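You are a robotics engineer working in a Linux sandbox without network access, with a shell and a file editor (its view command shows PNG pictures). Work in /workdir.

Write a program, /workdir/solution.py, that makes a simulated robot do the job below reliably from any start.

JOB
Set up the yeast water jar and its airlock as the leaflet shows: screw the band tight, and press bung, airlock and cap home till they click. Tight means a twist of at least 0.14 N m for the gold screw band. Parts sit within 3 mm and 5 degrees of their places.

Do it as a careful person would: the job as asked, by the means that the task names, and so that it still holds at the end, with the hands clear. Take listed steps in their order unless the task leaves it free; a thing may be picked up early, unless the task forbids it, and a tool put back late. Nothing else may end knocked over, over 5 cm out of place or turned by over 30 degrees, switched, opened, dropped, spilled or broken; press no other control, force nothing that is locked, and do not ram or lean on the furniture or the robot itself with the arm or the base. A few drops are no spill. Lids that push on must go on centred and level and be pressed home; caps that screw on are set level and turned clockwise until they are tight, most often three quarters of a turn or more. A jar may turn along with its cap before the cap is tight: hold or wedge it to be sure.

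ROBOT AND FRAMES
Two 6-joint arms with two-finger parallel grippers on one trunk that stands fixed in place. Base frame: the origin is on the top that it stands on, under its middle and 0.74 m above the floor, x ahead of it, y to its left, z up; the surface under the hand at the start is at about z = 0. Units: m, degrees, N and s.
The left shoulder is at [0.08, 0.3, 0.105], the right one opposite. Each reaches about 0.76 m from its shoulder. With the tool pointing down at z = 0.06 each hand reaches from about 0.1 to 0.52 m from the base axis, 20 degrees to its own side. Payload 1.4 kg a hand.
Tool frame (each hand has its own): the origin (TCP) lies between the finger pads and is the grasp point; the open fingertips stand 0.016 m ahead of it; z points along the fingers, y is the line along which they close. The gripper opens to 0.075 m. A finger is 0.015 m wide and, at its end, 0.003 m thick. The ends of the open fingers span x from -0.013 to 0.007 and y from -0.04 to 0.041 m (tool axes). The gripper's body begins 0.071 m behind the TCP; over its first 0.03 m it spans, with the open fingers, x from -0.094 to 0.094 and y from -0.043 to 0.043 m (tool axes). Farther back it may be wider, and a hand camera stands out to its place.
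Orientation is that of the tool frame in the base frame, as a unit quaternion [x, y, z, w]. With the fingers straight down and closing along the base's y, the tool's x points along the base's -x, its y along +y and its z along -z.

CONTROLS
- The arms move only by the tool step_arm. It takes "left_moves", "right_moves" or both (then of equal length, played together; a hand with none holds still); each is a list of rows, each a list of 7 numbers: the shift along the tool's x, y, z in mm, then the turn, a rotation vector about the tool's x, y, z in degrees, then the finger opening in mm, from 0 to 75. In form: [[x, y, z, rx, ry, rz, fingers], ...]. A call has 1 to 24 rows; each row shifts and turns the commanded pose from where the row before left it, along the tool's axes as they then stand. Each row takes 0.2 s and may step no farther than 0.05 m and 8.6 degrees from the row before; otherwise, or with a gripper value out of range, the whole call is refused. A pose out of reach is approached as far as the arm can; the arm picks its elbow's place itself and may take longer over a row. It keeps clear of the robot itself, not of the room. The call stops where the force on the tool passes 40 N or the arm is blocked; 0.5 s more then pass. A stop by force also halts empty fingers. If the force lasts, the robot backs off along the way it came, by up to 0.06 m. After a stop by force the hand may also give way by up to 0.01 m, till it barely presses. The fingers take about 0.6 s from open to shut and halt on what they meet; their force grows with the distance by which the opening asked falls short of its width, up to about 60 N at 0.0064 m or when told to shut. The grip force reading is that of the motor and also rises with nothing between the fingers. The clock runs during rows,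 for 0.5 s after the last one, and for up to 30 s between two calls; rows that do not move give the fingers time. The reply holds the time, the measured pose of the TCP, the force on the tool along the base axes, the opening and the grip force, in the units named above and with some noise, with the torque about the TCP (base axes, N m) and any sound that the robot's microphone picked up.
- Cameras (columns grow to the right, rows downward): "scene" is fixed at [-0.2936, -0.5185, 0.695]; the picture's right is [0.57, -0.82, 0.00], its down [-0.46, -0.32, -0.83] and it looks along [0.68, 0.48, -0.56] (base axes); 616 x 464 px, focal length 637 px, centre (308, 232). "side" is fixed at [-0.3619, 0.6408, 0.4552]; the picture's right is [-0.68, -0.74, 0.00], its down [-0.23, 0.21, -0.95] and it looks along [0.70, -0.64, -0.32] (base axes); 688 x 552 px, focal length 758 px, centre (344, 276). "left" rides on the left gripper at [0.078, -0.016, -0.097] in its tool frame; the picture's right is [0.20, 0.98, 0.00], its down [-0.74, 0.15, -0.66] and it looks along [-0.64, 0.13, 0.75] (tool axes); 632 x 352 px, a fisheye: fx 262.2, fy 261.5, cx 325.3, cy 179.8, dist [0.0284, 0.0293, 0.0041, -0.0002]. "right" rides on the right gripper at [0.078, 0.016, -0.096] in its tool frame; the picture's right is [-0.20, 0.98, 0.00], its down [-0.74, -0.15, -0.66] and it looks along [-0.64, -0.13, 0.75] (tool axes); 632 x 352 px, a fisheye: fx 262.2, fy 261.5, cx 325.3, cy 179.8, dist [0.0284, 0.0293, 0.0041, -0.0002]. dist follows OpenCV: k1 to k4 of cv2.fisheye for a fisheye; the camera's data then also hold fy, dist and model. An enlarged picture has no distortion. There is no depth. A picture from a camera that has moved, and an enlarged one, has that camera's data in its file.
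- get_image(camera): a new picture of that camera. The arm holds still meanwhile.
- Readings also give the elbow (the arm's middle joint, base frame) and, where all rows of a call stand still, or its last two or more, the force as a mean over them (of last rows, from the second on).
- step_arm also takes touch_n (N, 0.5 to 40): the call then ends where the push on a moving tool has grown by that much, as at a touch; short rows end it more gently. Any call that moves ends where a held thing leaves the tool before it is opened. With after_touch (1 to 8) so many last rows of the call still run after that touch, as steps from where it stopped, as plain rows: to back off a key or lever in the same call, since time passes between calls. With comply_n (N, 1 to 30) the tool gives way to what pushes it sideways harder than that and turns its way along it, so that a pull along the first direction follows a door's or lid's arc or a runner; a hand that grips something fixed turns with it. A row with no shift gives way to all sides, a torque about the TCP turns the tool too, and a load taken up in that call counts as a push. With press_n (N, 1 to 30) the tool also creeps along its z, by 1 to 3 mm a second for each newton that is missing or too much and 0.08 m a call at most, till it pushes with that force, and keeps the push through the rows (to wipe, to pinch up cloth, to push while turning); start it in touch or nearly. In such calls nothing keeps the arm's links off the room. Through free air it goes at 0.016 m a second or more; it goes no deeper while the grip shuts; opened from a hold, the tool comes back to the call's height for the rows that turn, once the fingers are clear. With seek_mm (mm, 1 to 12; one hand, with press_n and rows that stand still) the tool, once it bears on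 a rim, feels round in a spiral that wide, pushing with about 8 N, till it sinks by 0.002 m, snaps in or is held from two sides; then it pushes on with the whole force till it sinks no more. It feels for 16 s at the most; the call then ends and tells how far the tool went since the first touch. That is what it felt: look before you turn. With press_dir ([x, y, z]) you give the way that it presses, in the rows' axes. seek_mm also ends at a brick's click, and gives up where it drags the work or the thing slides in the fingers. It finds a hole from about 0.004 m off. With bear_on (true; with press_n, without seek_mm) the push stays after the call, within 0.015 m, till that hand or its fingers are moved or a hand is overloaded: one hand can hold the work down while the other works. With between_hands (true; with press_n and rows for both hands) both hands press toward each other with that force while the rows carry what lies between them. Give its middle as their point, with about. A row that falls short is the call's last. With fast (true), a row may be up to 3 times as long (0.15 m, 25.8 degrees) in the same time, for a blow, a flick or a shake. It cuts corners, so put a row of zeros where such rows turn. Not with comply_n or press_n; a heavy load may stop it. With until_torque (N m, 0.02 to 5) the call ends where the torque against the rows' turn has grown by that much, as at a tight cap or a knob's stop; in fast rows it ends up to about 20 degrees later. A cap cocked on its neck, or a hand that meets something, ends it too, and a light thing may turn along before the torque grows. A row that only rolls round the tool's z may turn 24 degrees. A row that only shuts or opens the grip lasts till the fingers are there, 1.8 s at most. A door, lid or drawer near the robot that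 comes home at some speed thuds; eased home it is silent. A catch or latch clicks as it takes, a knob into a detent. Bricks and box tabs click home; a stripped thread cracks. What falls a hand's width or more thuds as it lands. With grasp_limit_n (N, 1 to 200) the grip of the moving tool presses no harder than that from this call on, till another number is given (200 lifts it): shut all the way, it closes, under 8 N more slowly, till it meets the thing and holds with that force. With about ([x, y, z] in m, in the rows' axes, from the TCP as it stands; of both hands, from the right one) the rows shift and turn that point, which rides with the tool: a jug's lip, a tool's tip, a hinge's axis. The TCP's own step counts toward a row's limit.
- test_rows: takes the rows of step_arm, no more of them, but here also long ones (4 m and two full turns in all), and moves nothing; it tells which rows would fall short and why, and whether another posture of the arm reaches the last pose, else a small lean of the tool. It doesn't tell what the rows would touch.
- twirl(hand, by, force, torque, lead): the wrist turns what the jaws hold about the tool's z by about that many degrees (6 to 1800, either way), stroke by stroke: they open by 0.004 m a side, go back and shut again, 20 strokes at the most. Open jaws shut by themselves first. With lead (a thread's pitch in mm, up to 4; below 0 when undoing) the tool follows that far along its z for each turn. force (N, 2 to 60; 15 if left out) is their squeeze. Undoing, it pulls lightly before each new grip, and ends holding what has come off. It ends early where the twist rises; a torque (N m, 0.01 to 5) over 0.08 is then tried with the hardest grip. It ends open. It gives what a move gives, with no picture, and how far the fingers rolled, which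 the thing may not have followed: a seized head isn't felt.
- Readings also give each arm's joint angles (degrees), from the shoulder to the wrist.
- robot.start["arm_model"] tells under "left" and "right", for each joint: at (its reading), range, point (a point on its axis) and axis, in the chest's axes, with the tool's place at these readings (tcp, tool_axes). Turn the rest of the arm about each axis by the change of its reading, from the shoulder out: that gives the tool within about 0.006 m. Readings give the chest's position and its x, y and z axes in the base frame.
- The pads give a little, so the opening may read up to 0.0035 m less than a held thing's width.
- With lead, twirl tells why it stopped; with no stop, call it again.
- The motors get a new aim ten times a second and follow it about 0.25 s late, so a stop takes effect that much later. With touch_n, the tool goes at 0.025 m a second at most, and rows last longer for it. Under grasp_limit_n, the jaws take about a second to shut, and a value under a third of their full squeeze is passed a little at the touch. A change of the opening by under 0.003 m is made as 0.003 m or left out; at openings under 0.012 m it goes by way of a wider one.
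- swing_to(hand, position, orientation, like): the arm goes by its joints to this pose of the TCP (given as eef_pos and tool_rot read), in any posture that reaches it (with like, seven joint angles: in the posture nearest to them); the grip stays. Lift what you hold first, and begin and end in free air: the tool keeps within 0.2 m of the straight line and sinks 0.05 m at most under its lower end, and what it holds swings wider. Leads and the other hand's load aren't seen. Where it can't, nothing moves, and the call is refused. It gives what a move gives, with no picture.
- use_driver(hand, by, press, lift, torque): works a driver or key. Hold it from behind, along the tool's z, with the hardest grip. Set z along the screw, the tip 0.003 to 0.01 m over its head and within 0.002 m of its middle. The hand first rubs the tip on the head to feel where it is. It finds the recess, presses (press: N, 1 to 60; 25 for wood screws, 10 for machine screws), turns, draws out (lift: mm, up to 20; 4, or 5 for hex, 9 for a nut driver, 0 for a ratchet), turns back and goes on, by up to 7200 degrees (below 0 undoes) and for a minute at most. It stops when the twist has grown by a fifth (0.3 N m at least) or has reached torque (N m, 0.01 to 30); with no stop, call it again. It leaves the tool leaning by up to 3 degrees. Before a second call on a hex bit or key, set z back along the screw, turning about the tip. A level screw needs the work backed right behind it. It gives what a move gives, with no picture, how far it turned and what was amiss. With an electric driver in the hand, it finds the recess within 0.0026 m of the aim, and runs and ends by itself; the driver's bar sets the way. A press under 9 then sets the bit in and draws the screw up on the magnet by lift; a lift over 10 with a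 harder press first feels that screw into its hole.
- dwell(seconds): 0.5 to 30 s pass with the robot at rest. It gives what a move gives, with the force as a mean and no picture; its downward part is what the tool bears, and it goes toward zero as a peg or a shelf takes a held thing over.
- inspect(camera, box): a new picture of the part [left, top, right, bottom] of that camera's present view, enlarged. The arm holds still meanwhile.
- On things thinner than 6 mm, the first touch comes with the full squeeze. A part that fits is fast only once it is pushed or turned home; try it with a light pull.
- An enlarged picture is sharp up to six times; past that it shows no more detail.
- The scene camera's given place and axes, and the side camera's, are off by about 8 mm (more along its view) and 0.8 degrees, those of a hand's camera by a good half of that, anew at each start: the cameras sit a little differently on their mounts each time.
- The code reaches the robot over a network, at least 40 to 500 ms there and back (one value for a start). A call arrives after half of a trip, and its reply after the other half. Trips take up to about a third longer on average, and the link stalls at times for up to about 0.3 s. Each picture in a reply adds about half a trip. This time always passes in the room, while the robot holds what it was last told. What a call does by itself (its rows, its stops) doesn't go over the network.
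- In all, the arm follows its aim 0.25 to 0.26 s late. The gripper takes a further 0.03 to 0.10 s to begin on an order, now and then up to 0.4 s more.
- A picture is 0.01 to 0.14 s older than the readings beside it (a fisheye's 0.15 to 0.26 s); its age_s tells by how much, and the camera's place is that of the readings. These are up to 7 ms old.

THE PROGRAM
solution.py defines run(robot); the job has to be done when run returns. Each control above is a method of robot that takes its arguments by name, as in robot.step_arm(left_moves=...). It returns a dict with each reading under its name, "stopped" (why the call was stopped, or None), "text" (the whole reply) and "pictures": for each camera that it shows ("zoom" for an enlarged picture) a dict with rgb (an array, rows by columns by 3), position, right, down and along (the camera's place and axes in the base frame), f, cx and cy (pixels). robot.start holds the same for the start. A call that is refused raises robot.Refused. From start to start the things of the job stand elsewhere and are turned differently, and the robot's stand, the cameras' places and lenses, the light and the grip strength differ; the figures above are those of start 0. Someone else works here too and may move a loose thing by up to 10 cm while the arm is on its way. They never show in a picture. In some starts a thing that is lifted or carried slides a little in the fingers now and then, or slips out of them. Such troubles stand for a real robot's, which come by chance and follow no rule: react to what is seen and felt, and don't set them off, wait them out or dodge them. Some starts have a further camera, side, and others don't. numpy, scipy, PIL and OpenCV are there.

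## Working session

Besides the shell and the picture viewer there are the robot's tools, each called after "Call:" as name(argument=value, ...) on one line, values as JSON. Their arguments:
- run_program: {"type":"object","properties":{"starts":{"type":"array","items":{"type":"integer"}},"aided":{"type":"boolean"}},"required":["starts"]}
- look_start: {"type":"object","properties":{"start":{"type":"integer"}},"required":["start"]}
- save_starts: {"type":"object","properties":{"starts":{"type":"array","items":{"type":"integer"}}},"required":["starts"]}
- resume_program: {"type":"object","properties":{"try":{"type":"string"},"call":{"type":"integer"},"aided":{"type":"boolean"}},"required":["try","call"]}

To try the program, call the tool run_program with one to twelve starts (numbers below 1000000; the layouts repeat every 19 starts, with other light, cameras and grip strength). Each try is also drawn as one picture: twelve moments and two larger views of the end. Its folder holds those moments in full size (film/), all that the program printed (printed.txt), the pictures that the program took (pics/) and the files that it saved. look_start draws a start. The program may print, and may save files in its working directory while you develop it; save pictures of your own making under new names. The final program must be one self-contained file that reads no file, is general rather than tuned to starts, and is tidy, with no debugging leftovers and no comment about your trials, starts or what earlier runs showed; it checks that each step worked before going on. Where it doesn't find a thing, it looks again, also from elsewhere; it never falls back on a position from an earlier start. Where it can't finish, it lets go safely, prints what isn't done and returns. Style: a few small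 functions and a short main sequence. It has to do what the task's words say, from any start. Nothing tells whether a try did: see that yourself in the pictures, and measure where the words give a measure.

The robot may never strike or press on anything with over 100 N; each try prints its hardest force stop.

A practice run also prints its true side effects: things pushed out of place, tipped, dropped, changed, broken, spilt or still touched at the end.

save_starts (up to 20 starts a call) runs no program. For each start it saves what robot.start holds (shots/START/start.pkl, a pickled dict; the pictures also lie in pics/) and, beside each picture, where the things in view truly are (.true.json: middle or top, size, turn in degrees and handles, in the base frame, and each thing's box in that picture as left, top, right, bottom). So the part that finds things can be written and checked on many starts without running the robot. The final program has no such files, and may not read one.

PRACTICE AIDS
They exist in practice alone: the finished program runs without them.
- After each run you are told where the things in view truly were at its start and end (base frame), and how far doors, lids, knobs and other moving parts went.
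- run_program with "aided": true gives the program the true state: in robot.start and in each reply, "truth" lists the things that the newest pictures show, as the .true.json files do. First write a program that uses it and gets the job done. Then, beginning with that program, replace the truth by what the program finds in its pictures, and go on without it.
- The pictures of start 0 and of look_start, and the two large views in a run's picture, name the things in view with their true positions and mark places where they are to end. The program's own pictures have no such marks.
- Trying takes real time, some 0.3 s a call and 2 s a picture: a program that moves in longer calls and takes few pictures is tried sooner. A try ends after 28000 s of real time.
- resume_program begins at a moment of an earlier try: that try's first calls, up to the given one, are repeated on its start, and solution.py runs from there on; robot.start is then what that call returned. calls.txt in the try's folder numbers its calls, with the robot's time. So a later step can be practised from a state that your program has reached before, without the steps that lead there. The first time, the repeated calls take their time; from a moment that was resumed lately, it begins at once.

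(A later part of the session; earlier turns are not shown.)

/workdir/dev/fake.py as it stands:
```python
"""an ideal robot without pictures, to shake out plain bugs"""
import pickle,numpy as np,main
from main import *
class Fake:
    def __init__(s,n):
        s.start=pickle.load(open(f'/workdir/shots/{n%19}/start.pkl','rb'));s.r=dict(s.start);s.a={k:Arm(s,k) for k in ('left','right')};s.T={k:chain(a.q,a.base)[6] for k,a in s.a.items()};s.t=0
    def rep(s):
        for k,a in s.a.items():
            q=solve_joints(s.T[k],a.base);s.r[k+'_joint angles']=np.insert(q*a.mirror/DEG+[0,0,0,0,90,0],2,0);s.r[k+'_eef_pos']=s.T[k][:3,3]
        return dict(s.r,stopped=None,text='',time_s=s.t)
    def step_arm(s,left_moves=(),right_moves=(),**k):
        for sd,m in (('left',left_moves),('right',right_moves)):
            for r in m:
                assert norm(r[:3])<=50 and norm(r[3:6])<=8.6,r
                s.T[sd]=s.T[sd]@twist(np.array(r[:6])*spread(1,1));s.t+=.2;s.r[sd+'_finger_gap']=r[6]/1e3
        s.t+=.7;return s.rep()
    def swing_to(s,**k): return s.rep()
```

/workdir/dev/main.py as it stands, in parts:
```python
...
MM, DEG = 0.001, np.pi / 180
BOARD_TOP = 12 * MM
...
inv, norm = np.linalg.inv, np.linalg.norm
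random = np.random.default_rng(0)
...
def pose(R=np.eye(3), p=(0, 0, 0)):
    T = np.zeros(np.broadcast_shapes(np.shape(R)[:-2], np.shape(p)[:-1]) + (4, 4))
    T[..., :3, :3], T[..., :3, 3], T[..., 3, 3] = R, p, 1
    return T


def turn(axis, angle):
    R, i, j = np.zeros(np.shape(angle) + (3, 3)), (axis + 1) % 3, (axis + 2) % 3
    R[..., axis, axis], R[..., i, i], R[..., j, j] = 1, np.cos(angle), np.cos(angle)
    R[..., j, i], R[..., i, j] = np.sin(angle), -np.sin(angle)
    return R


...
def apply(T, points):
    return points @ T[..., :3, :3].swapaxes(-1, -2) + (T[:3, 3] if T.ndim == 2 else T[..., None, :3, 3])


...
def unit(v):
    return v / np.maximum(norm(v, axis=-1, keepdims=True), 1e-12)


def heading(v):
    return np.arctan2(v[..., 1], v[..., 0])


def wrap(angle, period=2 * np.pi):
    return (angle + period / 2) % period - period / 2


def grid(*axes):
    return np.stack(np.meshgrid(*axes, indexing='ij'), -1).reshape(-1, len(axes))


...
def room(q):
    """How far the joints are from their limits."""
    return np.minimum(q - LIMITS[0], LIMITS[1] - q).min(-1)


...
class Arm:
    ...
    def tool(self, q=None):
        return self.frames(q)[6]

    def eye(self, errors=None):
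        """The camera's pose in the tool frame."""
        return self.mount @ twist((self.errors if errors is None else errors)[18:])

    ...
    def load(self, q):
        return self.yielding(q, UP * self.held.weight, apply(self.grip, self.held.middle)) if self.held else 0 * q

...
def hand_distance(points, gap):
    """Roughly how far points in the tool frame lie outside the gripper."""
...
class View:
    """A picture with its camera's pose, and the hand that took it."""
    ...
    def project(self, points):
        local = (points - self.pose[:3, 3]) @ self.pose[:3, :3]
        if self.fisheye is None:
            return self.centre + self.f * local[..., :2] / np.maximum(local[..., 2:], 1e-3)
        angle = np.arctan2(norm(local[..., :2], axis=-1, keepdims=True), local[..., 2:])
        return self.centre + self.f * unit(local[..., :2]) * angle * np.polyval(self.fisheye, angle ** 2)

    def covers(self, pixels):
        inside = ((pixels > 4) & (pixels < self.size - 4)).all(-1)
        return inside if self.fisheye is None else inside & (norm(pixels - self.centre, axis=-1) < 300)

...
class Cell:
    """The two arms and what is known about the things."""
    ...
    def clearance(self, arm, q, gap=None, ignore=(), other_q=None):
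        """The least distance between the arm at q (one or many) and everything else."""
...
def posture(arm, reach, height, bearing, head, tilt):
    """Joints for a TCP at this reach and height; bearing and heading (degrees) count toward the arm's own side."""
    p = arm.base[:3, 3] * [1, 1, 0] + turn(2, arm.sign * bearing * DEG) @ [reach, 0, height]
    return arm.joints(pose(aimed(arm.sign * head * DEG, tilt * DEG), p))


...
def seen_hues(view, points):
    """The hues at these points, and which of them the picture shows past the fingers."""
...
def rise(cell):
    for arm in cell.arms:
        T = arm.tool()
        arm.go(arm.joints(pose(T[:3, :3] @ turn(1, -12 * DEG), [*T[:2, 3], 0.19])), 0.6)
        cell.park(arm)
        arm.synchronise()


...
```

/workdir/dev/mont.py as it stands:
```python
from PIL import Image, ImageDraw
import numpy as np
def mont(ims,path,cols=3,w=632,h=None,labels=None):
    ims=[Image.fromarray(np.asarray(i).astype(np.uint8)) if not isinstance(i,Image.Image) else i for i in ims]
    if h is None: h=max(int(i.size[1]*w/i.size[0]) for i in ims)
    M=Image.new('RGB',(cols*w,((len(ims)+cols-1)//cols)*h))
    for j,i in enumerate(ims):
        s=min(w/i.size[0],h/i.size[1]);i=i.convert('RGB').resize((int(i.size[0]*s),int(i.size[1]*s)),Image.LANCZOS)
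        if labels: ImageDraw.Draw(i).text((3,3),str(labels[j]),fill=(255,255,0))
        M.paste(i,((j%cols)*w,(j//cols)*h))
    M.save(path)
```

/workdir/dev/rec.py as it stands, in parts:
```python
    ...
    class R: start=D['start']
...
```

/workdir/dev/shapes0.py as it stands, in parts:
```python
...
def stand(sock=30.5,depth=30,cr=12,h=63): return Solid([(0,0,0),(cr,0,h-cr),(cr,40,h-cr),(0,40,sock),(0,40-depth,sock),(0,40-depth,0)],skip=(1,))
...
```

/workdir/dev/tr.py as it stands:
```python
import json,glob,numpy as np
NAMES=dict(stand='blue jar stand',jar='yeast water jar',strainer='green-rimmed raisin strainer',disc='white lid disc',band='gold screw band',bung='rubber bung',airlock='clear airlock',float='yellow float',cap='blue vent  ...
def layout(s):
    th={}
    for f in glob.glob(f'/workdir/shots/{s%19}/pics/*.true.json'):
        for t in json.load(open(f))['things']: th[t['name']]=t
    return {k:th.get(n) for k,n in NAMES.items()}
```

Call:
run_program(starts=[105,106,107,108,109,110,111,112], aided=true)

```text
start 105: the program ran to its end; ended at 132 s after 69 calls; force stops 0; side effects: none; picture: runs/025_start105/film.png
truly, at the start (base frame, m): blue jar stand middle [0.435, 0.081, 0.032], turned 38.0 degrees; yeast water jar middle [0.435, 0.381, 0.075], turned -116.0 degrees; green-rimmed raisin strainer middle [0.237, 0.194, 0.027], turned -82.0 degrees; white lid disc middle [0.31, 0.33, 0.022], turned -90.0 degrees; yellow float middle [0.275, 0.134, 0.03], turned 16.0 degrees; gold screw band middle [0.503, 0.26, 0.022], turned 121.0 degrees; rubber bung middle [0.248, -0.174, 0.024], turned 107.0 degrees; clear airlock middle [0.504, -0.099, 0.031], turned -45.0 degrees; blue vent cap middle [0.43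, -0.189, 0.018], turned -108.0 degrees; airlock rest middle [0.41, -0.095, 0.023], turned -90.0 degrees; airlock board middle [0.37, 0.07, 0.006], turned -90.0 degrees; airlock leaflet middle [0.645, -0.17, 0.133], turned -90.0 degrees; napkin middle [0.548, -0.566, 0.026], its own corners [[0.475, -0.494, 0.001], [0.531, -0.618, 0.001], [0.5, -0.659, 0.01], [0.69, -0.5, 0.003]], 23% lying open; dark trug handle middle [0.425, 0.69, 0.008], turned -90.0 degrees
truly, at the end (base frame, m): blue jar stand middle [0.435, 0.081, 0.032], turned 38.0 degrees; yeast water jar middle [0.435, 0.381, 0.075], turned -116.0 degrees; green-rimmed raisin strainer middle [0.237, 0.194, 0.027], turned -82.0 degrees; white lid disc middle [0.31, 0.33, 0.022], turned -90.0 degrees; yellow float middle [0.275, 0.134, 0.03], turned 16.0 degrees; gold screw band middle [0.503, 0.26, 0.022], turned 121.0 degrees; rubber bung middle [0.248, -0.174, 0.024], turned 107.0 degrees; clear airlock middle [0.504, -0.099, 0.031], turned -45.0 degrees; blue vent cap middle [0.43, -0.189, 0.018], turned -108.0 degrees; dark trug handle middle [0.425, 0.69, 0.008], turned -90.0 degrees; napkin middle [0.548, -0.566, 0.026], its own corners [[0.475, -0.494, 0.001], [0.531, -0.618, 0.001], [0.5, -0.659, 0.01], [0.69, -0.5, 0.003]], 23% lying open
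CHECKPOINT calibrated call 69 t 132.1
l0.1 l1.2 l1.4 l1.9 l2.2 l2.0 l2.4 r2.5 r2.5 r2.5 r2.5 r2.5 r2.5 r3.0 [430.19  81.31] 17

start 106: the program ran to its end; ended at 110 s after 70 calls; force stops 0; side effects: none; picture: runs/025_start106/film.png
truly, at the start (base frame, m): blue jar stand middle [0.376, -0.076, 0.032], turned 0.0 degrees; yeast water jar middle [0.397, 0.283, 0.075], turned 120.0 degrees; green-rimmed raisin strainer middle [0.255, -0.189, 0.027], turned 75.0 degrees; white lid disc middle [0.31, 0.23, 0.022], turned -90.0 degrees; yellow float middle [0.232, -0.123, 0.03], turned 15.0 degrees; gold screw band middle [0.515, -0.008, 0.022], turned -68.0 degrees; rubber bung middle [0.218, -0.073, 0.024], turned 117.0 degrees; clear airlock middle [0.461, -0.306, 0.031], turned 37.0 degrees; blue vent cap middle [0.429, -0.384, 0.018], turned 107.0 degrees; airlock rest middle [0.41, -0.195, 0.023], turned -90.0 degrees; airlock leaflet middle [0.645, -0.27, 0.133], turned -90.0 degrees; airlock board middle [0.37, -0.03, 0.006], turned -90.0 degrees; dark trug handle middle [0.425, 0.59, 0.008], turned -90.0 degrees; trug middle [0.598, 0.564, 0.065], turned -93.0 degrees; napkin middle [0.548, -0.666, 0.026], its own corners [[0.475, -0.594, 0.001], [0.531, -0.718, 0.001], [0.5, -0.759, 0.01], [0.69, -0.6, 0.003]], 23% lying open
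truly, at the end (base frame, m): blue jar stand middle [0.376, -0.076, 0.032], turned 0.0 degrees; yeast water jar middle [0.397, 0.283, 0.075], turned 120.0 degrees; green-rimmed raisin strainer middle [0.255, -0.189, 0.027], turned 75.0 degrees; white lid disc middle [0.31, 0.23, 0.022], turned -90.0 degrees; yellow float middle [0.232, -0.123, 0.03], turned 15.0 degrees; gold screw band middle [0.515, -0.008, 0.022], turned -68.0 degrees; rubber bung middle [0.218, -0.073, 0.024], turned 117.0 degrees; clear airlock middle [0.461, -0.306, 0.031], turned 37.0 degrees; blue vent cap middle [0.429, -0.384, 0.018], turned 107.0 degrees; dark trug handle middle [0.425, 0.59, 0.008], turned -90.0 degrees; airlock rest middle [0.41, -0.195, 0.023], turned -90.0 degrees; napkin middle [0.548, -0.666, 0.026], its own corners [[0.475, -0.594, 0.001], [0.531, -0.718, 0.001], [0.5, -0.759, 0.01], [0.69, -0.6, 0.003]], 23% lying open; trug middle [0.598, 0.564, 0.065], turned -93.0 degrees
CHECKPOINT calibrated call 70 t 109.7
l0.0 l0.9 l1.2 l1.0 l1.6 l1.6 l2.8 r2.8 r2.8 r2.8 r2.9 r2.9 r2.9 r2.9 [372.92 -79.92] 17

start 107: the program ran to its end; ended at 124 s after 70 calls; force stops 0; side effects: none; picture: runs/025_start107/film.png
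truly, at the start (base frame, m): blue jar stand middle [0.39, 0.019, 0.032], turned -135.0 degrees; yeast water jar middle [0.382, 0.254, 0.075], turned -155.0 degrees; green-rimmed raisin strainer middle [0.166, 0.199, 0.027], turned -58.0 degrees; white lid disc middle [0.26, 0.28, 0.022], turned -90.0 degrees; yellow float middle [0.184, 0.008, 0.03], turned 19.0 degrees; gold screw band middle [0.358, 0.34, 0.022], turned 11.0 degrees; rubber bung middle [0.159, -0.17, 0.024], turned -71.0 degrees; clear airlock middle [0.441, -0.221, 0.031], turned -18.0 degrees; blue vent cap middle [0.306, -0.283, 0.018], turned -148.0 degrees; airlock rest middle [0.36, -0.145, 0.023], turned -90.0 degrees; airlock leaflet middle [0.595, -0.22, 0.133], turned -90.0 degrees; airlock board middle [0.32, 0.02, 0.006], turned -90.0 degrees; napkin middle [0.498, -0.616, 0.026], its own corners [[0.425, -0.544, 0.001], [0.481, -0.668, 0.001], [0.45, -0.709, 0.01], [0.64, -0.55, 0.003]], 23% lying open; dark trug handle middle [0.375, 0.64, 0.008], turned -90.0 degrees; trug middle [0.544, 0.631, 0.065], turned -93.0 degrees
truly, at the end (base frame, m): blue jar stand middle [0.39, 0.019, 0.032], turned -135.0 degrees; yeast water jar middle [0.382, 0.254, 0.075], turned -155.0 degrees; green-rimmed raisin strainer middle [0.166, 0.199, 0.027], turned -58.0 degrees; white lid disc middle [0.26, 0.28, 0.022], turned -90.0 degrees; yellow float middle [0.184, 0.008, 0.03], turned 19.0 degrees; gold screw band middle [0.358, 0.34, 0.022], turned 11.0 degrees; rubber bung middle [0.159, -0.17, 0.024], turned -71.0 degrees; clear airlock middle [0.441, -0.221, 0.031], turned -18.0 degrees; blue vent cap middle [0.306, -0.283, 0.018], turned -148.0 degrees; dark trug handle middle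 [0.375, 0.64, 0.008], turned -90.0 degrees; napkin middle [0.498, -0.616, 0.026], its own corners [[0.425, -0.544, 0.001], [0.481, -0.668, 0.001], [0.45, -0.709, 0.01], [0.64, -0.55, 0.003]], 23% lying open; trug middle [0.544, 0.631, 0.065], turned -93.0 degrees; airlock rest middle [0.36, -0.145, 0.023], turned -90.0 degrees
CHECKPOINT calibrated call 70 t 123.9
l0.0 l0.7 l1.9 l1.8 l1.9 l1.8 l1.8 r1.8 r1.8 r1.9 r2.3 r2.4 r2.3 r2.3 [390.4   30.57] 17

start 108: the program ran to its end; ended at 121 s after 69 calls; force stops 0; side effects: none; picture: runs/025_start108/film.png
truly, at the start (base frame, m): blue jar stand middle [0.337, 0.036, 0.032], turned 88.0 degrees; yeast water jar middle [0.506, 0.339, 0.075], turned -14.0 degrees; green-rimmed raisin strainer middle [0.257, 0.265, 0.027], turned -178.0 degrees; white lid disc middle [0.31, 0.33, 0.022], turned -90.0 degrees; yellow float middle [0.21, -0.211, 0.03], turned -82.0 degrees; gold screw band middle [0.373, 0.157, 0.022], turned -79.0 degrees; rubber bung middle [0.277, 0.134, 0.024], turned 75.0 degrees; clear airlock middle [0.494, 0.007, 0.031], turned -77.0 degrees; blue vent cap middle [0.37, -0.24, 0.018], turned 38.0 degrees; airlock rest middle [0.41, -0.095, 0.023], turned -90.0 degrees; airlock board middle [0.37, 0.07, 0.006], turned -90.0 degrees; airlock leaflet middle [0.645, -0.17, 0.133], turned -90.0 degrees; napkin middle [0.548, -0.566, 0.026], its own corners [[0.475, -0.494, 0.001], [0.531, -0.618, 0.001], [0.5, -0.659, 0.01], [0.69, -0.5, 0.003]], 23% lying open; dark trug handle middle [0.425, 0.69, 0.008], turned -90.0 degrees
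truly, at the end (base frame, m): blue jar stand middle [0.337, 0.036, 0.032], turned 88.0 degrees; yeast water jar middle [0.506, 0.339, 0.075], turned -14.0 degrees; green-rimmed raisin strainer middle [0.257, 0.265, 0.027], turned -178.0 degrees; white lid disc middle [0.31, 0.33, 0.022], turned -90.0 degrees; yellow float middle [0.21, -0.211, 0.03], turned -82.0 degrees; gold screw band middle [0.373, 0.157, 0.022], turned -79.0 degrees; rubber bung middle [0.277, 0.134, 0.024], turned 75.0 degrees; clear airlock middle [0.494, 0.007, 0.031], turned -77.0 degrees; blue vent cap middle [0.37, -0.24, 0.018], turned 38.0 degrees; dark trug handle middle [0.425, 0.69, 0.008], turned -90.0 degrees; napkin middle [0.548, -0.566, 0.026], its own corners [[0.475, -0.494, 0.001], [0.531, -0.618, 0.001], [0.5, -0.659, 0.01], [0.69, -0.5, 0.003]], 23% lying open
CHECKPOINT calibrated call 69 t 121.0
l0.1 l0.6 l1.0 l2.8 l2.6 l2.8 l2.6 r2.6 r2.6 r2.6 r2.6 r2.6 r2.6 r2.6 [330.84  50.58] 17

start 109: the program ran to its end; ended at 103 s after 70 calls; force stops 0; side effects: none; picture: runs/025_start109/film.png
truly, at the start (base frame, m): blue jar stand middle [0.377, -0.063, 0.032], turned -93.0 degrees; yeast water jar middle [0.446, 0.082, 0.075], turned -84.0 degrees; green-rimmed raisin strainer middle [0.209, 0.165, 0.027], turned 70.0 degrees; white lid disc middle [0.31, 0.23, 0.022], turned -90.0 degrees; yellow float middle [0.261, -0.31, 0.03], turned 102.0 degrees; gold screw band middle [0.389, 0.311, 0.022], turned 77.0 degrees; rubber bung middle [0.26, -0.142, 0.024], turned -141.0 degrees; clear airlock middle [0.447, -0.256, 0.031], turned -173.0 degrees; blue vent cap middle [0.447, -0.31, 0.018], turned -11.0 degrees; airlock rest middle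 [0.41, -0.195, 0.023], turned -90.0 degrees; airlock leaflet middle [0.645, -0.27, 0.133], turned -90.0 degrees; airlock board middle [0.37, -0.03, 0.006], turned -90.0 degrees; dark trug handle middle [0.425, 0.59, 0.008], turned -90.0 degrees; trug middle [0.61, 0.563, 0.065], turned -88.0 degrees; napkin middle [0.548, -0.666, 0.026], its own corners [[0.475, -0.594, 0.001], [0.531, -0.718, 0.001], [0.5, -0.759, 0.01], [0.69, -0.6, 0.003]], 23% lying open
truly, at the end (base frame, m): blue jar stand middle [0.377, -0.063, 0.032], turned -93.0 degrees; yeast water jar middle [0.446, 0.082, 0.075], turned -84.0 degrees; green-rimmed raisin strainer middle [0.209, 0.165, 0.027], turned 70.0 degrees; white lid disc middle [0.31, 0.23, 0.022], turned -90.0 degrees; yellow float middle [0.261, -0.31, 0.03], turned 102.0 degrees; gold screw band middle [0.389, 0.311, 0.022], turned 77.0 degrees; rubber bung middle [0.26, -0.142, 0.024], turned -141.0 degrees; clear airlock middle [0.447, -0.256, 0.031], turned -173.0 degrees; blue vent cap middle [0.447, -0.31, 0.018], turned -11.0 degrees; dark trug handle middle [0.425, 0.59, 0.008], turned -90.0 degrees; airlock rest middle [0.41, -0.195, 0.023], turned -90.0 degrees; napkin middle [0.548, -0.666, 0.026], its own corners [[0.475, -0.594, 0.001], [0.531, -0.718, 0.001], [0.5, -0.759, 0.01], [0.69, -0.6, 0.003]], 23% lying open
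CHECKPOINT calibrated call 70 t 102.7
l0.1 l0.3 l0.5 l1.2 l1.5 l1.6 l2.5 r2.5 r2.5 r2.5 r2.5 r2.5 r2.5 r2.5 [374.64 -71.22] 17

start 110: the program ran to its end; ended at 109 s after 69 calls; force stops 0; side effects: none; picture: runs/025_start110/film.png
truly, at the start (base frame, m): blue jar stand middle [0.342, 0.013, 0.032], turned -166.0 degrees; yeast water jar middle [0.477, 0.094, 0.075], turned 5.0 degrees; green-rimmed raisin strainer middle [0.229, 0.199, 0.027], turned 19.0 degrees; white lid disc middle [0.328, 0.168, 0.022], turned 6.0 degrees; yellow float middle [0.202, -0.015, 0.03], turned 164.0 degrees; gold screw band middle [0.48, 0.324, 0.022], turned 100.0 degrees; rubber bung middle [0.272, -0.103, 0.024], turned 87.0 degrees; clear airlock middle [0.506, -0.106, 0.031], turned 53.0 degrees; blue vent cap middle [0.401, -0.35, 0.018], turned 93.0 degrees; airlock rest middle [0.41, -0.145, 0.023], turned -90.0 degrees; airlock leaflet middle [0.645, -0.22, 0.133], turned -90.0 degrees; airlock board middle [0.37, 0.02, 0.006], turned -90.0 degrees; dark trug handle middle [0.425, 0.64, 0.008], turned -90.0 degrees; napkin middle [0.548, -0.616, 0.026], its own corners [[0.475, -0.544, 0.001], [0.531, -0.668, 0.001], [0.5, -0.709, 0.01], [0.69, -0.55, 0.003]], 23% lying open; trug middle [0.593, 0.642, 0.065], turned -92.0 degrees
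truly, at the end (base frame, m): blue jar stand middle [0.342, 0.013, 0.032], turned -166.0 degrees; yeast water jar middle [0.477, 0.094, 0.075], turned 5.0 degrees; green-rimmed raisin strainer middle [0.229, 0.199, 0.027], turned 19.0 degrees; white lid disc middle [0.328, 0.168, 0.022], turned 6.0 degrees; yellow float middle [0.202, -0.015, 0.03], turned 164.0 degrees; gold screw band middle [0.48, 0.324, 0.022], turned 100.0 degrees; rubber bung middle [0.272, -0.103, 0.024], turned 87.0 degrees; clear airlock middle [0.506, -0.106, 0.031], turned 53.0 degrees; blue vent cap middle [0.401, -0.35, 0.018], turned 93.0 degrees; dark trug handle middle [0.425, 0.64, 0.008], turned -90.0 degrees; napkin middle [0.548, -0.616, 0.026], its own corners [[0.475, -0.544, 0.001], [0.531, -0.668, 0.001], [0.5, -0.709, 0.01], [0.69, -0.55, 0.003]], 23% lying open; airlock rest middle [0.41, -0.145, 0.023], turned -90.0 degrees
CHECKPOINT calibrated call 69 t 109.3
l0.0 l0.2 l0.8 l0.7 l1.6 l1.5 l1.4 r1.5 r1.5 r1.5 r1.5 r1.6 r1.6 r1.8 [341.27  16.14] 17

start 111: the program ran to its end; ended at 134 s after 70 calls; force stops 0; side effects: none; picture: runs/025_start111/film.png
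truly, at the start (base frame, m): blue jar stand middle [0.46, 0.067, 0.032], turned -89.0 degrees; yeast water jar middle [0.401, 0.254, 0.075], turned 83.0 degrees; green-rimmed raisin strainer middle [0.28, 0.144, 0.027], turned -64.0 degrees; white lid disc middle [0.31, 0.33, 0.022], turned -90.0 degrees; yellow float middle [0.176, -0.015, 0.012], turned -90.0 degrees; gold screw band middle [0.365, 0.434, 0.022], turned 171.0 degrees; rubber bung middle [0.216, 0.167, 0.024], turned -58.0 degrees; clear airlock middle [0.411, -0.28, 0.031], turned -83.0 degrees; blue vent cap middle [0.366, -0.189, 0.018], turned -13.0 degrees; airlock rest middle [0.41, -0.095, 0.023], turned -90.0 degrees; airlock board middle [0.37, 0.07, 0.006], turned -90.0 degrees; airlock leaflet middle [0.645, -0.17, 0.133], turned -90.0 degrees; napkin middle [0.548, -0.566, 0.026], its own corners [[0.475, -0.494, 0.001], [0.531, -0.618, 0.001], [0.5, -0.659, 0.01], [0.69, -0.5, 0.003]], 23% lying open; dark trug handle middle [0.425, 0.69, 0.008], turned -90.0 degrees
truly, at the end (base frame, m): blue jar stand middle [0.46, 0.067, 0.032], turned -89.0 degrees; yeast water jar middle [0.401, 0.254, 0.075], turned 83.0 degrees; green-rimmed raisin strainer middle [0.28, 0.144, 0.027], turned -64.0 degrees; white lid disc middle [0.31, 0.33, 0.022], turned -90.0 degrees; yellow float middle [0.176, -0.015, 0.012], turned -90.0 degrees; gold screw band middle [0.365, 0.434, 0.022], turned 171.0 degrees; rubber bung middle [0.216, 0.167, 0.024], turned -58.0 degrees; clear airlock middle [0.411, -0.28, 0.031], turned -83.0 degrees; blue vent cap middle [0.366, -0.189, 0.018], turned -13.0 degrees; dark trug handle middle [0.425, 0.69, 0.008], turned -90.0 degrees; napkin middle [0.548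, -0.566, 0.026], its own corners [[0.475, -0.494, 0.001], [0.531, -0.618, 0.001], [0.5, -0.659, 0.01], [0.69, -0.5, 0.003]], 23% lying open
CHECKPOINT calibrated call 70 t 133.8
l0.1 l1.1 l1.3 l0.9 l1.5 l1.6 l2.4 r2.4 r2.4 r2.4 r2.4 r2.4 r2.4 r2.4 [457.22  68.4 ] 17

start 112: the program ran to its end; ended at 108 s after 71 calls; force stops 0; side effects: none; picture: runs/025_start112/film.png
truly, at the start (base frame, m): blue jar stand middle [0.35, 0.17, 0.032], turned -90.0 degrees; yeast water jar middle [0.471, 0.47, 0.075], turned -135.0 degrees; green-rimmed raisin strainer middle [0.232, 0.233, 0.027], turned 58.0 degrees; white lid disc middle [0.327, 0.375, 0.022], turned 175.0 degrees; yellow float middle [0.224, -0.085, 0.03], turned 116.0 degrees; gold screw band middle [0.477, 0.191, 0.022], turned -81.0 degrees; rubber bung middle [0.25, -0.005, 0.024], turned 163.0 degrees; clear airlock middle [0.377, 0.069, 0.041], turned 10.0 degrees; blue vent cap middle [0.469, -0.139, 0.018], turned -135.0 degrees; airlock board middle [0.37, 0.17, 0.006], turned -90.0 degrees; napkin middle [0.548, -0.466, 0.026], its own corners [[0.475, -0.394, 0.001], [0.531, -0.518, 0.001], [0.5, -0.559, 0.01], [0.69, -0.4, 0.003]], 23% lying open; airlock rest middle [0.41, 0.005, 0.023], turned -90.0 degrees; airlock leaflet middle [0.645, -0.07, 0.133], turned -90.0 degrees
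truly, at the end (base frame, m): blue jar stand middle [0.35, 0.17, 0.032], turned -90.0 degrees; yeast water jar middle [0.471, 0.47, 0.075], turned -135.0 degrees; green-rimmed raisin strainer middle [0.232, 0.233, 0.027], turned 58.0 degrees; white lid disc middle [0.327, 0.375, 0.022], turned 175.0 degrees; yellow float middle [0.224, -0.085, 0.03], turned 116.0 degrees; gold screw band middle [0.477, 0.191, 0.022], turned -81.0 degrees; rubber bung middle [0.25, -0.005, 0.024], turned 163.0 degrees; clear airlock middle [0.377, 0.069, 0.041], turned 10.0 degrees; blue vent cap middle [0.469, -0.139, 0.018], turned -135.0 degrees; napkin middle [0.548, -0.466, 0.026], its own corners [[0.475, -0.394, 0.001], [0.531, -0.518, 0.001], [0.5, -0.559, 0.01], [0.69, -0.4, 0.003]], 23% lying open; airlock board middle [0.37, 0.17, 0.006], turned -90.0 degrees; dark trug handle middle [0.425, 0.79, 0.008], turned -90.0 degrees
CHECKPOINT calibrated call 71 t 107.6
l0.1 l0.3 l1.2 l2.6 l2.4 l2.5 l2.3 r2.3 r2.3 r2.3 r2.3 r2.3 r2.3 r2.3 [358.02 173.43] 17
```

```bash
cd /workdir; cat > dev/o1.py <<'E'
import sys;sys.path.insert(0,'/workdir/dev')
from main import *
from rec import *
from mont import mont
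cell,V,D=load(sys.argv[1]);V=[v for v in V if v.tag=='over']
mont([v.rgb for v in V],'/tmp/o.png',cols=2)
E
python3 dev/o1.py runs/024_start96
```

```text
(no output)
```

View /tmp/o.png

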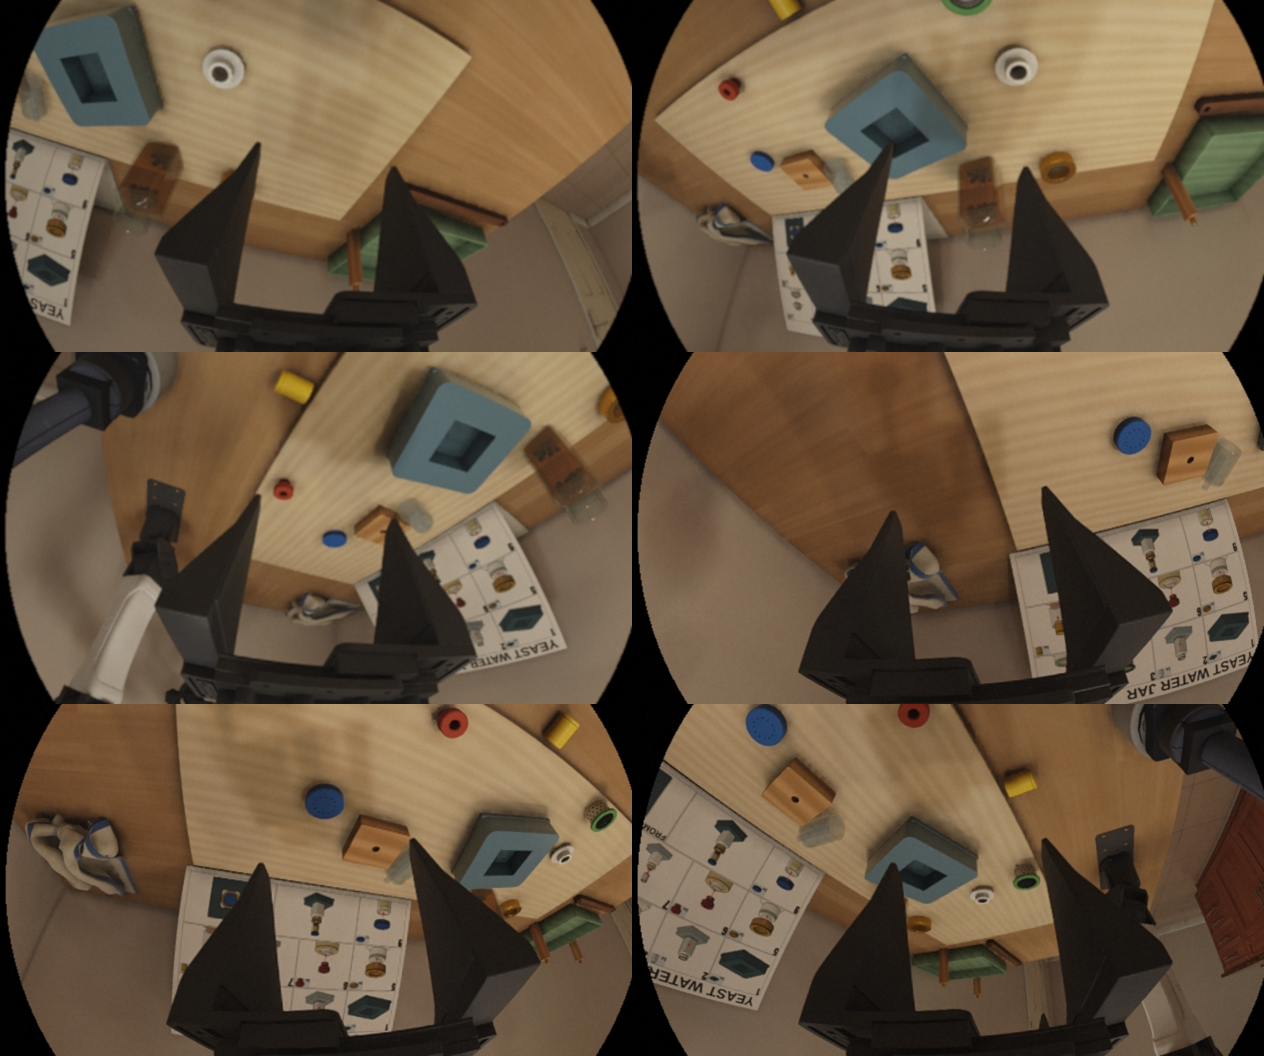

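```bash
cd /workdir; cat > dev/o2.py <<'E'
import sys;sys.path.insert(0,'/workdir/dev')
from main import *
from fake import *
cell=Cell(Fake(0));rise(cell);arm=cell.arms[0]
P=grid(np.arange(.11,.561,.03),np.arange(-.54,.541,.03),[.025]);n=P.reshape(16,-1,3).shape[1]
def cover(pl):
    q=posture(arm,*pl)
    if room(q)<5*DEG or cell.clearance(arm,q)<.022: return None
    v=View(arm.lens,arm.tool(q)@arm.eye());px=v.project(P);s=v.covers(px)&(px[:,1]>25)&(norm(px-v.centre,axis=1)<280)
    rays=v.pose[:3,3]+unit(P-v.pose[:3,3])[:,None]*np.arange(.06,.17,.004)[:,None]
    s&=hand_distance(apply(inv(arm.tool(q)),rays),.075).min(1)>.007
    d=norm(P-v.pose[:3,3],axis=1)
    return s*np.minimum((.33/d)**2,1)
def score(C):
    c=np.sum(C,0).reshape(16,-1);c=c+c[:,::-1];return -np.mean(1/(c+.15)**1.5),c
old=[(0.22, 0.18, 12, 12, 8), (0.24, 0.19, -25, -25, 12), (0.27, 0.20, -60, -70, 16)]
s,c=score([cover(p) if cover(p) is not None else 0*P[:,0] for p in old]);print(s,c.min())
rng=np.random.default_rng(1);cand=[]
while len(cand)<1500:
    b=rng.integers(-16,14)*5;pl=(rng.integers(10,34)/100,rng.integers(17,26)/100,int(b),int(b+rng.integers(-12,13)*5),int(rng.integers(-4,8)*5))
    c=cover(pl)
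    if c is not None: cand.append((pl,c))
for K in (3,4):
    best=None
    for rep in range(4):
        I=list(rng.integers(0,len(cand),K))
        for it in range(3*K):
            k=it%K;rest=np.sum([cand[i][1] for j,i in enumerate(I) if j!=k],0);I[k]=int(np.argmax([score([rest,c])[0] for _,c in cand]))
        s,c=score([cand[i][1] for i in I])
        if best is None or s>best[0]: best=s,c,[cand[i][0] for i in I]
    print(K,best[0],best[1].min(),[tuple(map(float,p)) for p in best[2]],[(posture(arm,*p)/DEG).round().tolist() for p in best[2]])
print((best[1][::2,::2]*10).astype(int))
E
python3 dev/o2.py
cat > dev/o3.py <<'E'
import sys,glob;sys.path.insert(0,'/workdir/dev')
from main import *
from rec import *
import tr
def truth(cell,L):
    t=L['stand'];R0=turn(2,wrap(heading(cell.stand.pose[:3,0])-t['yaw']*DEG,np.pi/2));W=pose(R0,cell.stand.pose[:3,3]*[1,1,0]-R0@(np.array(t['centre'])*[1,1,0]));out={}
    for n,t in L.items():
        th=cell.things[n];R=turn(2,t['yaw']*DEG+(np.pi/2 if n=='board' else 0))@turn(1,-t['tilt']*DEG)
        out[n]=W@pose(R,np.array(t['centre'])-R@th.middle)
    return out
def woods(cell,V):
    middle = grid(np.arange(0.24, 0.46, 0.01), np.arange(-0.2, 0.35, 0.01), [BOARD_TOP])
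    for arm in cell.arms: arm.wood=np.median(np.vstack([hue[seen] for hue, seen in (seen_hues(v, middle) for v in V if v.arm is arm)]), 0)
if __name__=='__main__':
  C={}
  for d in sorted(glob.glob('/workdir/runs/02[45]_*')):
    cell,V,D=load(d);V=[v for v in V if v.tag=='over'];woods(cell,V);T=truth(cell,tr.layout(int(d.split('start')[1])))
    for n in T:
        if n=='board': continue
        th=cell.things[n];p=apply(T[n],th.middle)
        if n=='strainer': p=apply(T[n],np.array([[.02*np.cos(a),.02*np.sin(a),.028] for a in np.arange(8)*np.pi/4]))
        else: p=p+grid(*[[-1,0,1]]*2,[0])*min(th.radius*.5,.03)
        for v in V:
            h,s=seen_hues(v,p)
            if s.all() and norm(p[0]-v.pose[:3,3])<.42: C.setdefault(n,[]).append(np.median(h,0)-v.arm.wood)
    p=np.array([[.15,.0,0],[.15,-.1,0],[.12,.1,0],[.13,-.15,0]])
    for v in V:
        h,s=seen_hues(v,p)
        if s.sum()>1: C.setdefault('table',[]).append(np.median(h[s],0)-v.arm.wood)
    print(cell.arms[0].wood,cell.arms[1].wood,end=';')
  print()
  for n,c in C.items(): print(n,len(c),np.median(c,0),np.percentile(c,[10,90],axis=0).T.ravel())
E
python3 dev/o3.py
```

```text
-3.7857225769086233 0.0
3 -0.5429248303921849 0.4431278522505256 [(0.25, 0.18, -30.0, 25.0, 10.0), (0.18, 0.19, 10.0, -40.0, 25.0), (0.19, 0.19, -65.0, -35.0, 35.0)] [[-27.0, -4.0, 94.0, 83.0, -8.0, -52.0], [18.0, -25.0, 108.0, 83.0, 21.0, 56.0], [-77.0, -34.0, 116.0, 70.0, -23.0, -36.0]]
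4 -0.35007229159833864 0.7349135778660452 [(0.18, 0.19, 10.0, -40.0, 25.0), (0.15, 0.18, -10.0, 25.0, 30.0), (0.15, 0.18, -45.0, -35.0, 25.0), (0.3, 0.18, -65.0, -40.0, 35.0)] [[18.0, -25.0, 108.0, 83.0, 21.0, 56.0], [-23.0, -38.0, 117.0, 79.0, -22.0, -44.0], [-47.0, -38.0, 117.0, 76.0, -5.0, -11.0], [-71.0, -13.0, 106.0, 55.0, -17.0, -26.0]]
[[11 14 17  8 10 13  7  9 19 30 19  9  7 13 10  8 17 14 11]
 [12 15 17 18 10 13 16 38 28 29 28 38 16 13 10 18 17 15 12]
 [11 14 17 28 30 32 35 37 37 47 37 37 35 32 30 28 17 14 11]
 [10 13 24 37 39 41 43 44 38 29 38 44 43 41 39 37 24 13 10]
 [14 15 31 34 32 30 44 38 28 39 28 38 44 30 32 34 31 15 14]
 [12 21 22 23 24 35 27 33 26 24 26 33 27 35 24 23 22 21 12]
 [14 15 16 17 13 26 21 26 28 19 28 26 21 26 13 17 16 15 14]
 [11 12 13 16 10 17 17 20 19 30 19 20 17 17 10 16 13 12 11]]
[ 0.13 -0.23] [ 0.12 -0.24];[ 0.12 -0.21] [ 0.12 -0.21];[ 0.09 -0.21] [ 0.12 -0.23];[ 0.1  -0.23] [ 0.14 -0.26];[ 0.12 -0.2 ] [ 0.12 -0.2 ];[ 0.13 -0.27] [ 0.17 -0.3 ];[ 0.06 -0.26] [ 0.08 -0.23];[ 0.18 -0.26] [ 0.17 -0.26];[ 0.16 -0.25] [ 0.14 -0.22];[ 0.15 -0.27] [ 0.15 -0.26];[ 0.11 -0.25] [ 0.14 -0.27];[ 0.11 -0.26] [ 0.09 -0.25];[ 0.1  -0.23] [ 0.13 -0.25];[ 0.17 -0.3 ] [ 0.16 -0.35];[ 0.14 -0.22] [ 0.17 -0.26];[ 0.09 -0.2 ] [ 0.04 -0.2 ];[ 0.12 -0.26] [ 0.15 -0.29];
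stand 41 [-0.3   0.29] [-0.32 -0.26  0.28  0.3 ]
jar 30 [ 0.25 -0.16] [ 0.17  0.3  -0.24 -0.09]
disc 27 [-0.07  0.14] [-0.08 -0.04  0.12  0.16]
band 23 [ 0.23 -0.43] [ 0.19  0.26 -0.52 -0.21]
bung 33 [ 0.68 -0.03] [ 0.66  0.71 -0.07  0.  ]
airlock 29 [-0.1   0.14] [-0.12 -0.08  0.11  0.16]
float 35 [ 0.13 -0.89] [ 0.06  0.16 -0.96 -0.77]
cap 38 [-0.58  0.71] [-0.6  -0.5   0.67  0.73]
rest 47 [ 0.19 -0.23] [ 0.18  0.22 -0.24 -0.22]
table 34 [ 0.14 -0.14] [ 0.06  0.15 -0.16 -0.05]
strainer 15 [-0.39 -0.24] [-0.44 -0.33 -0.28 -0.21]
```

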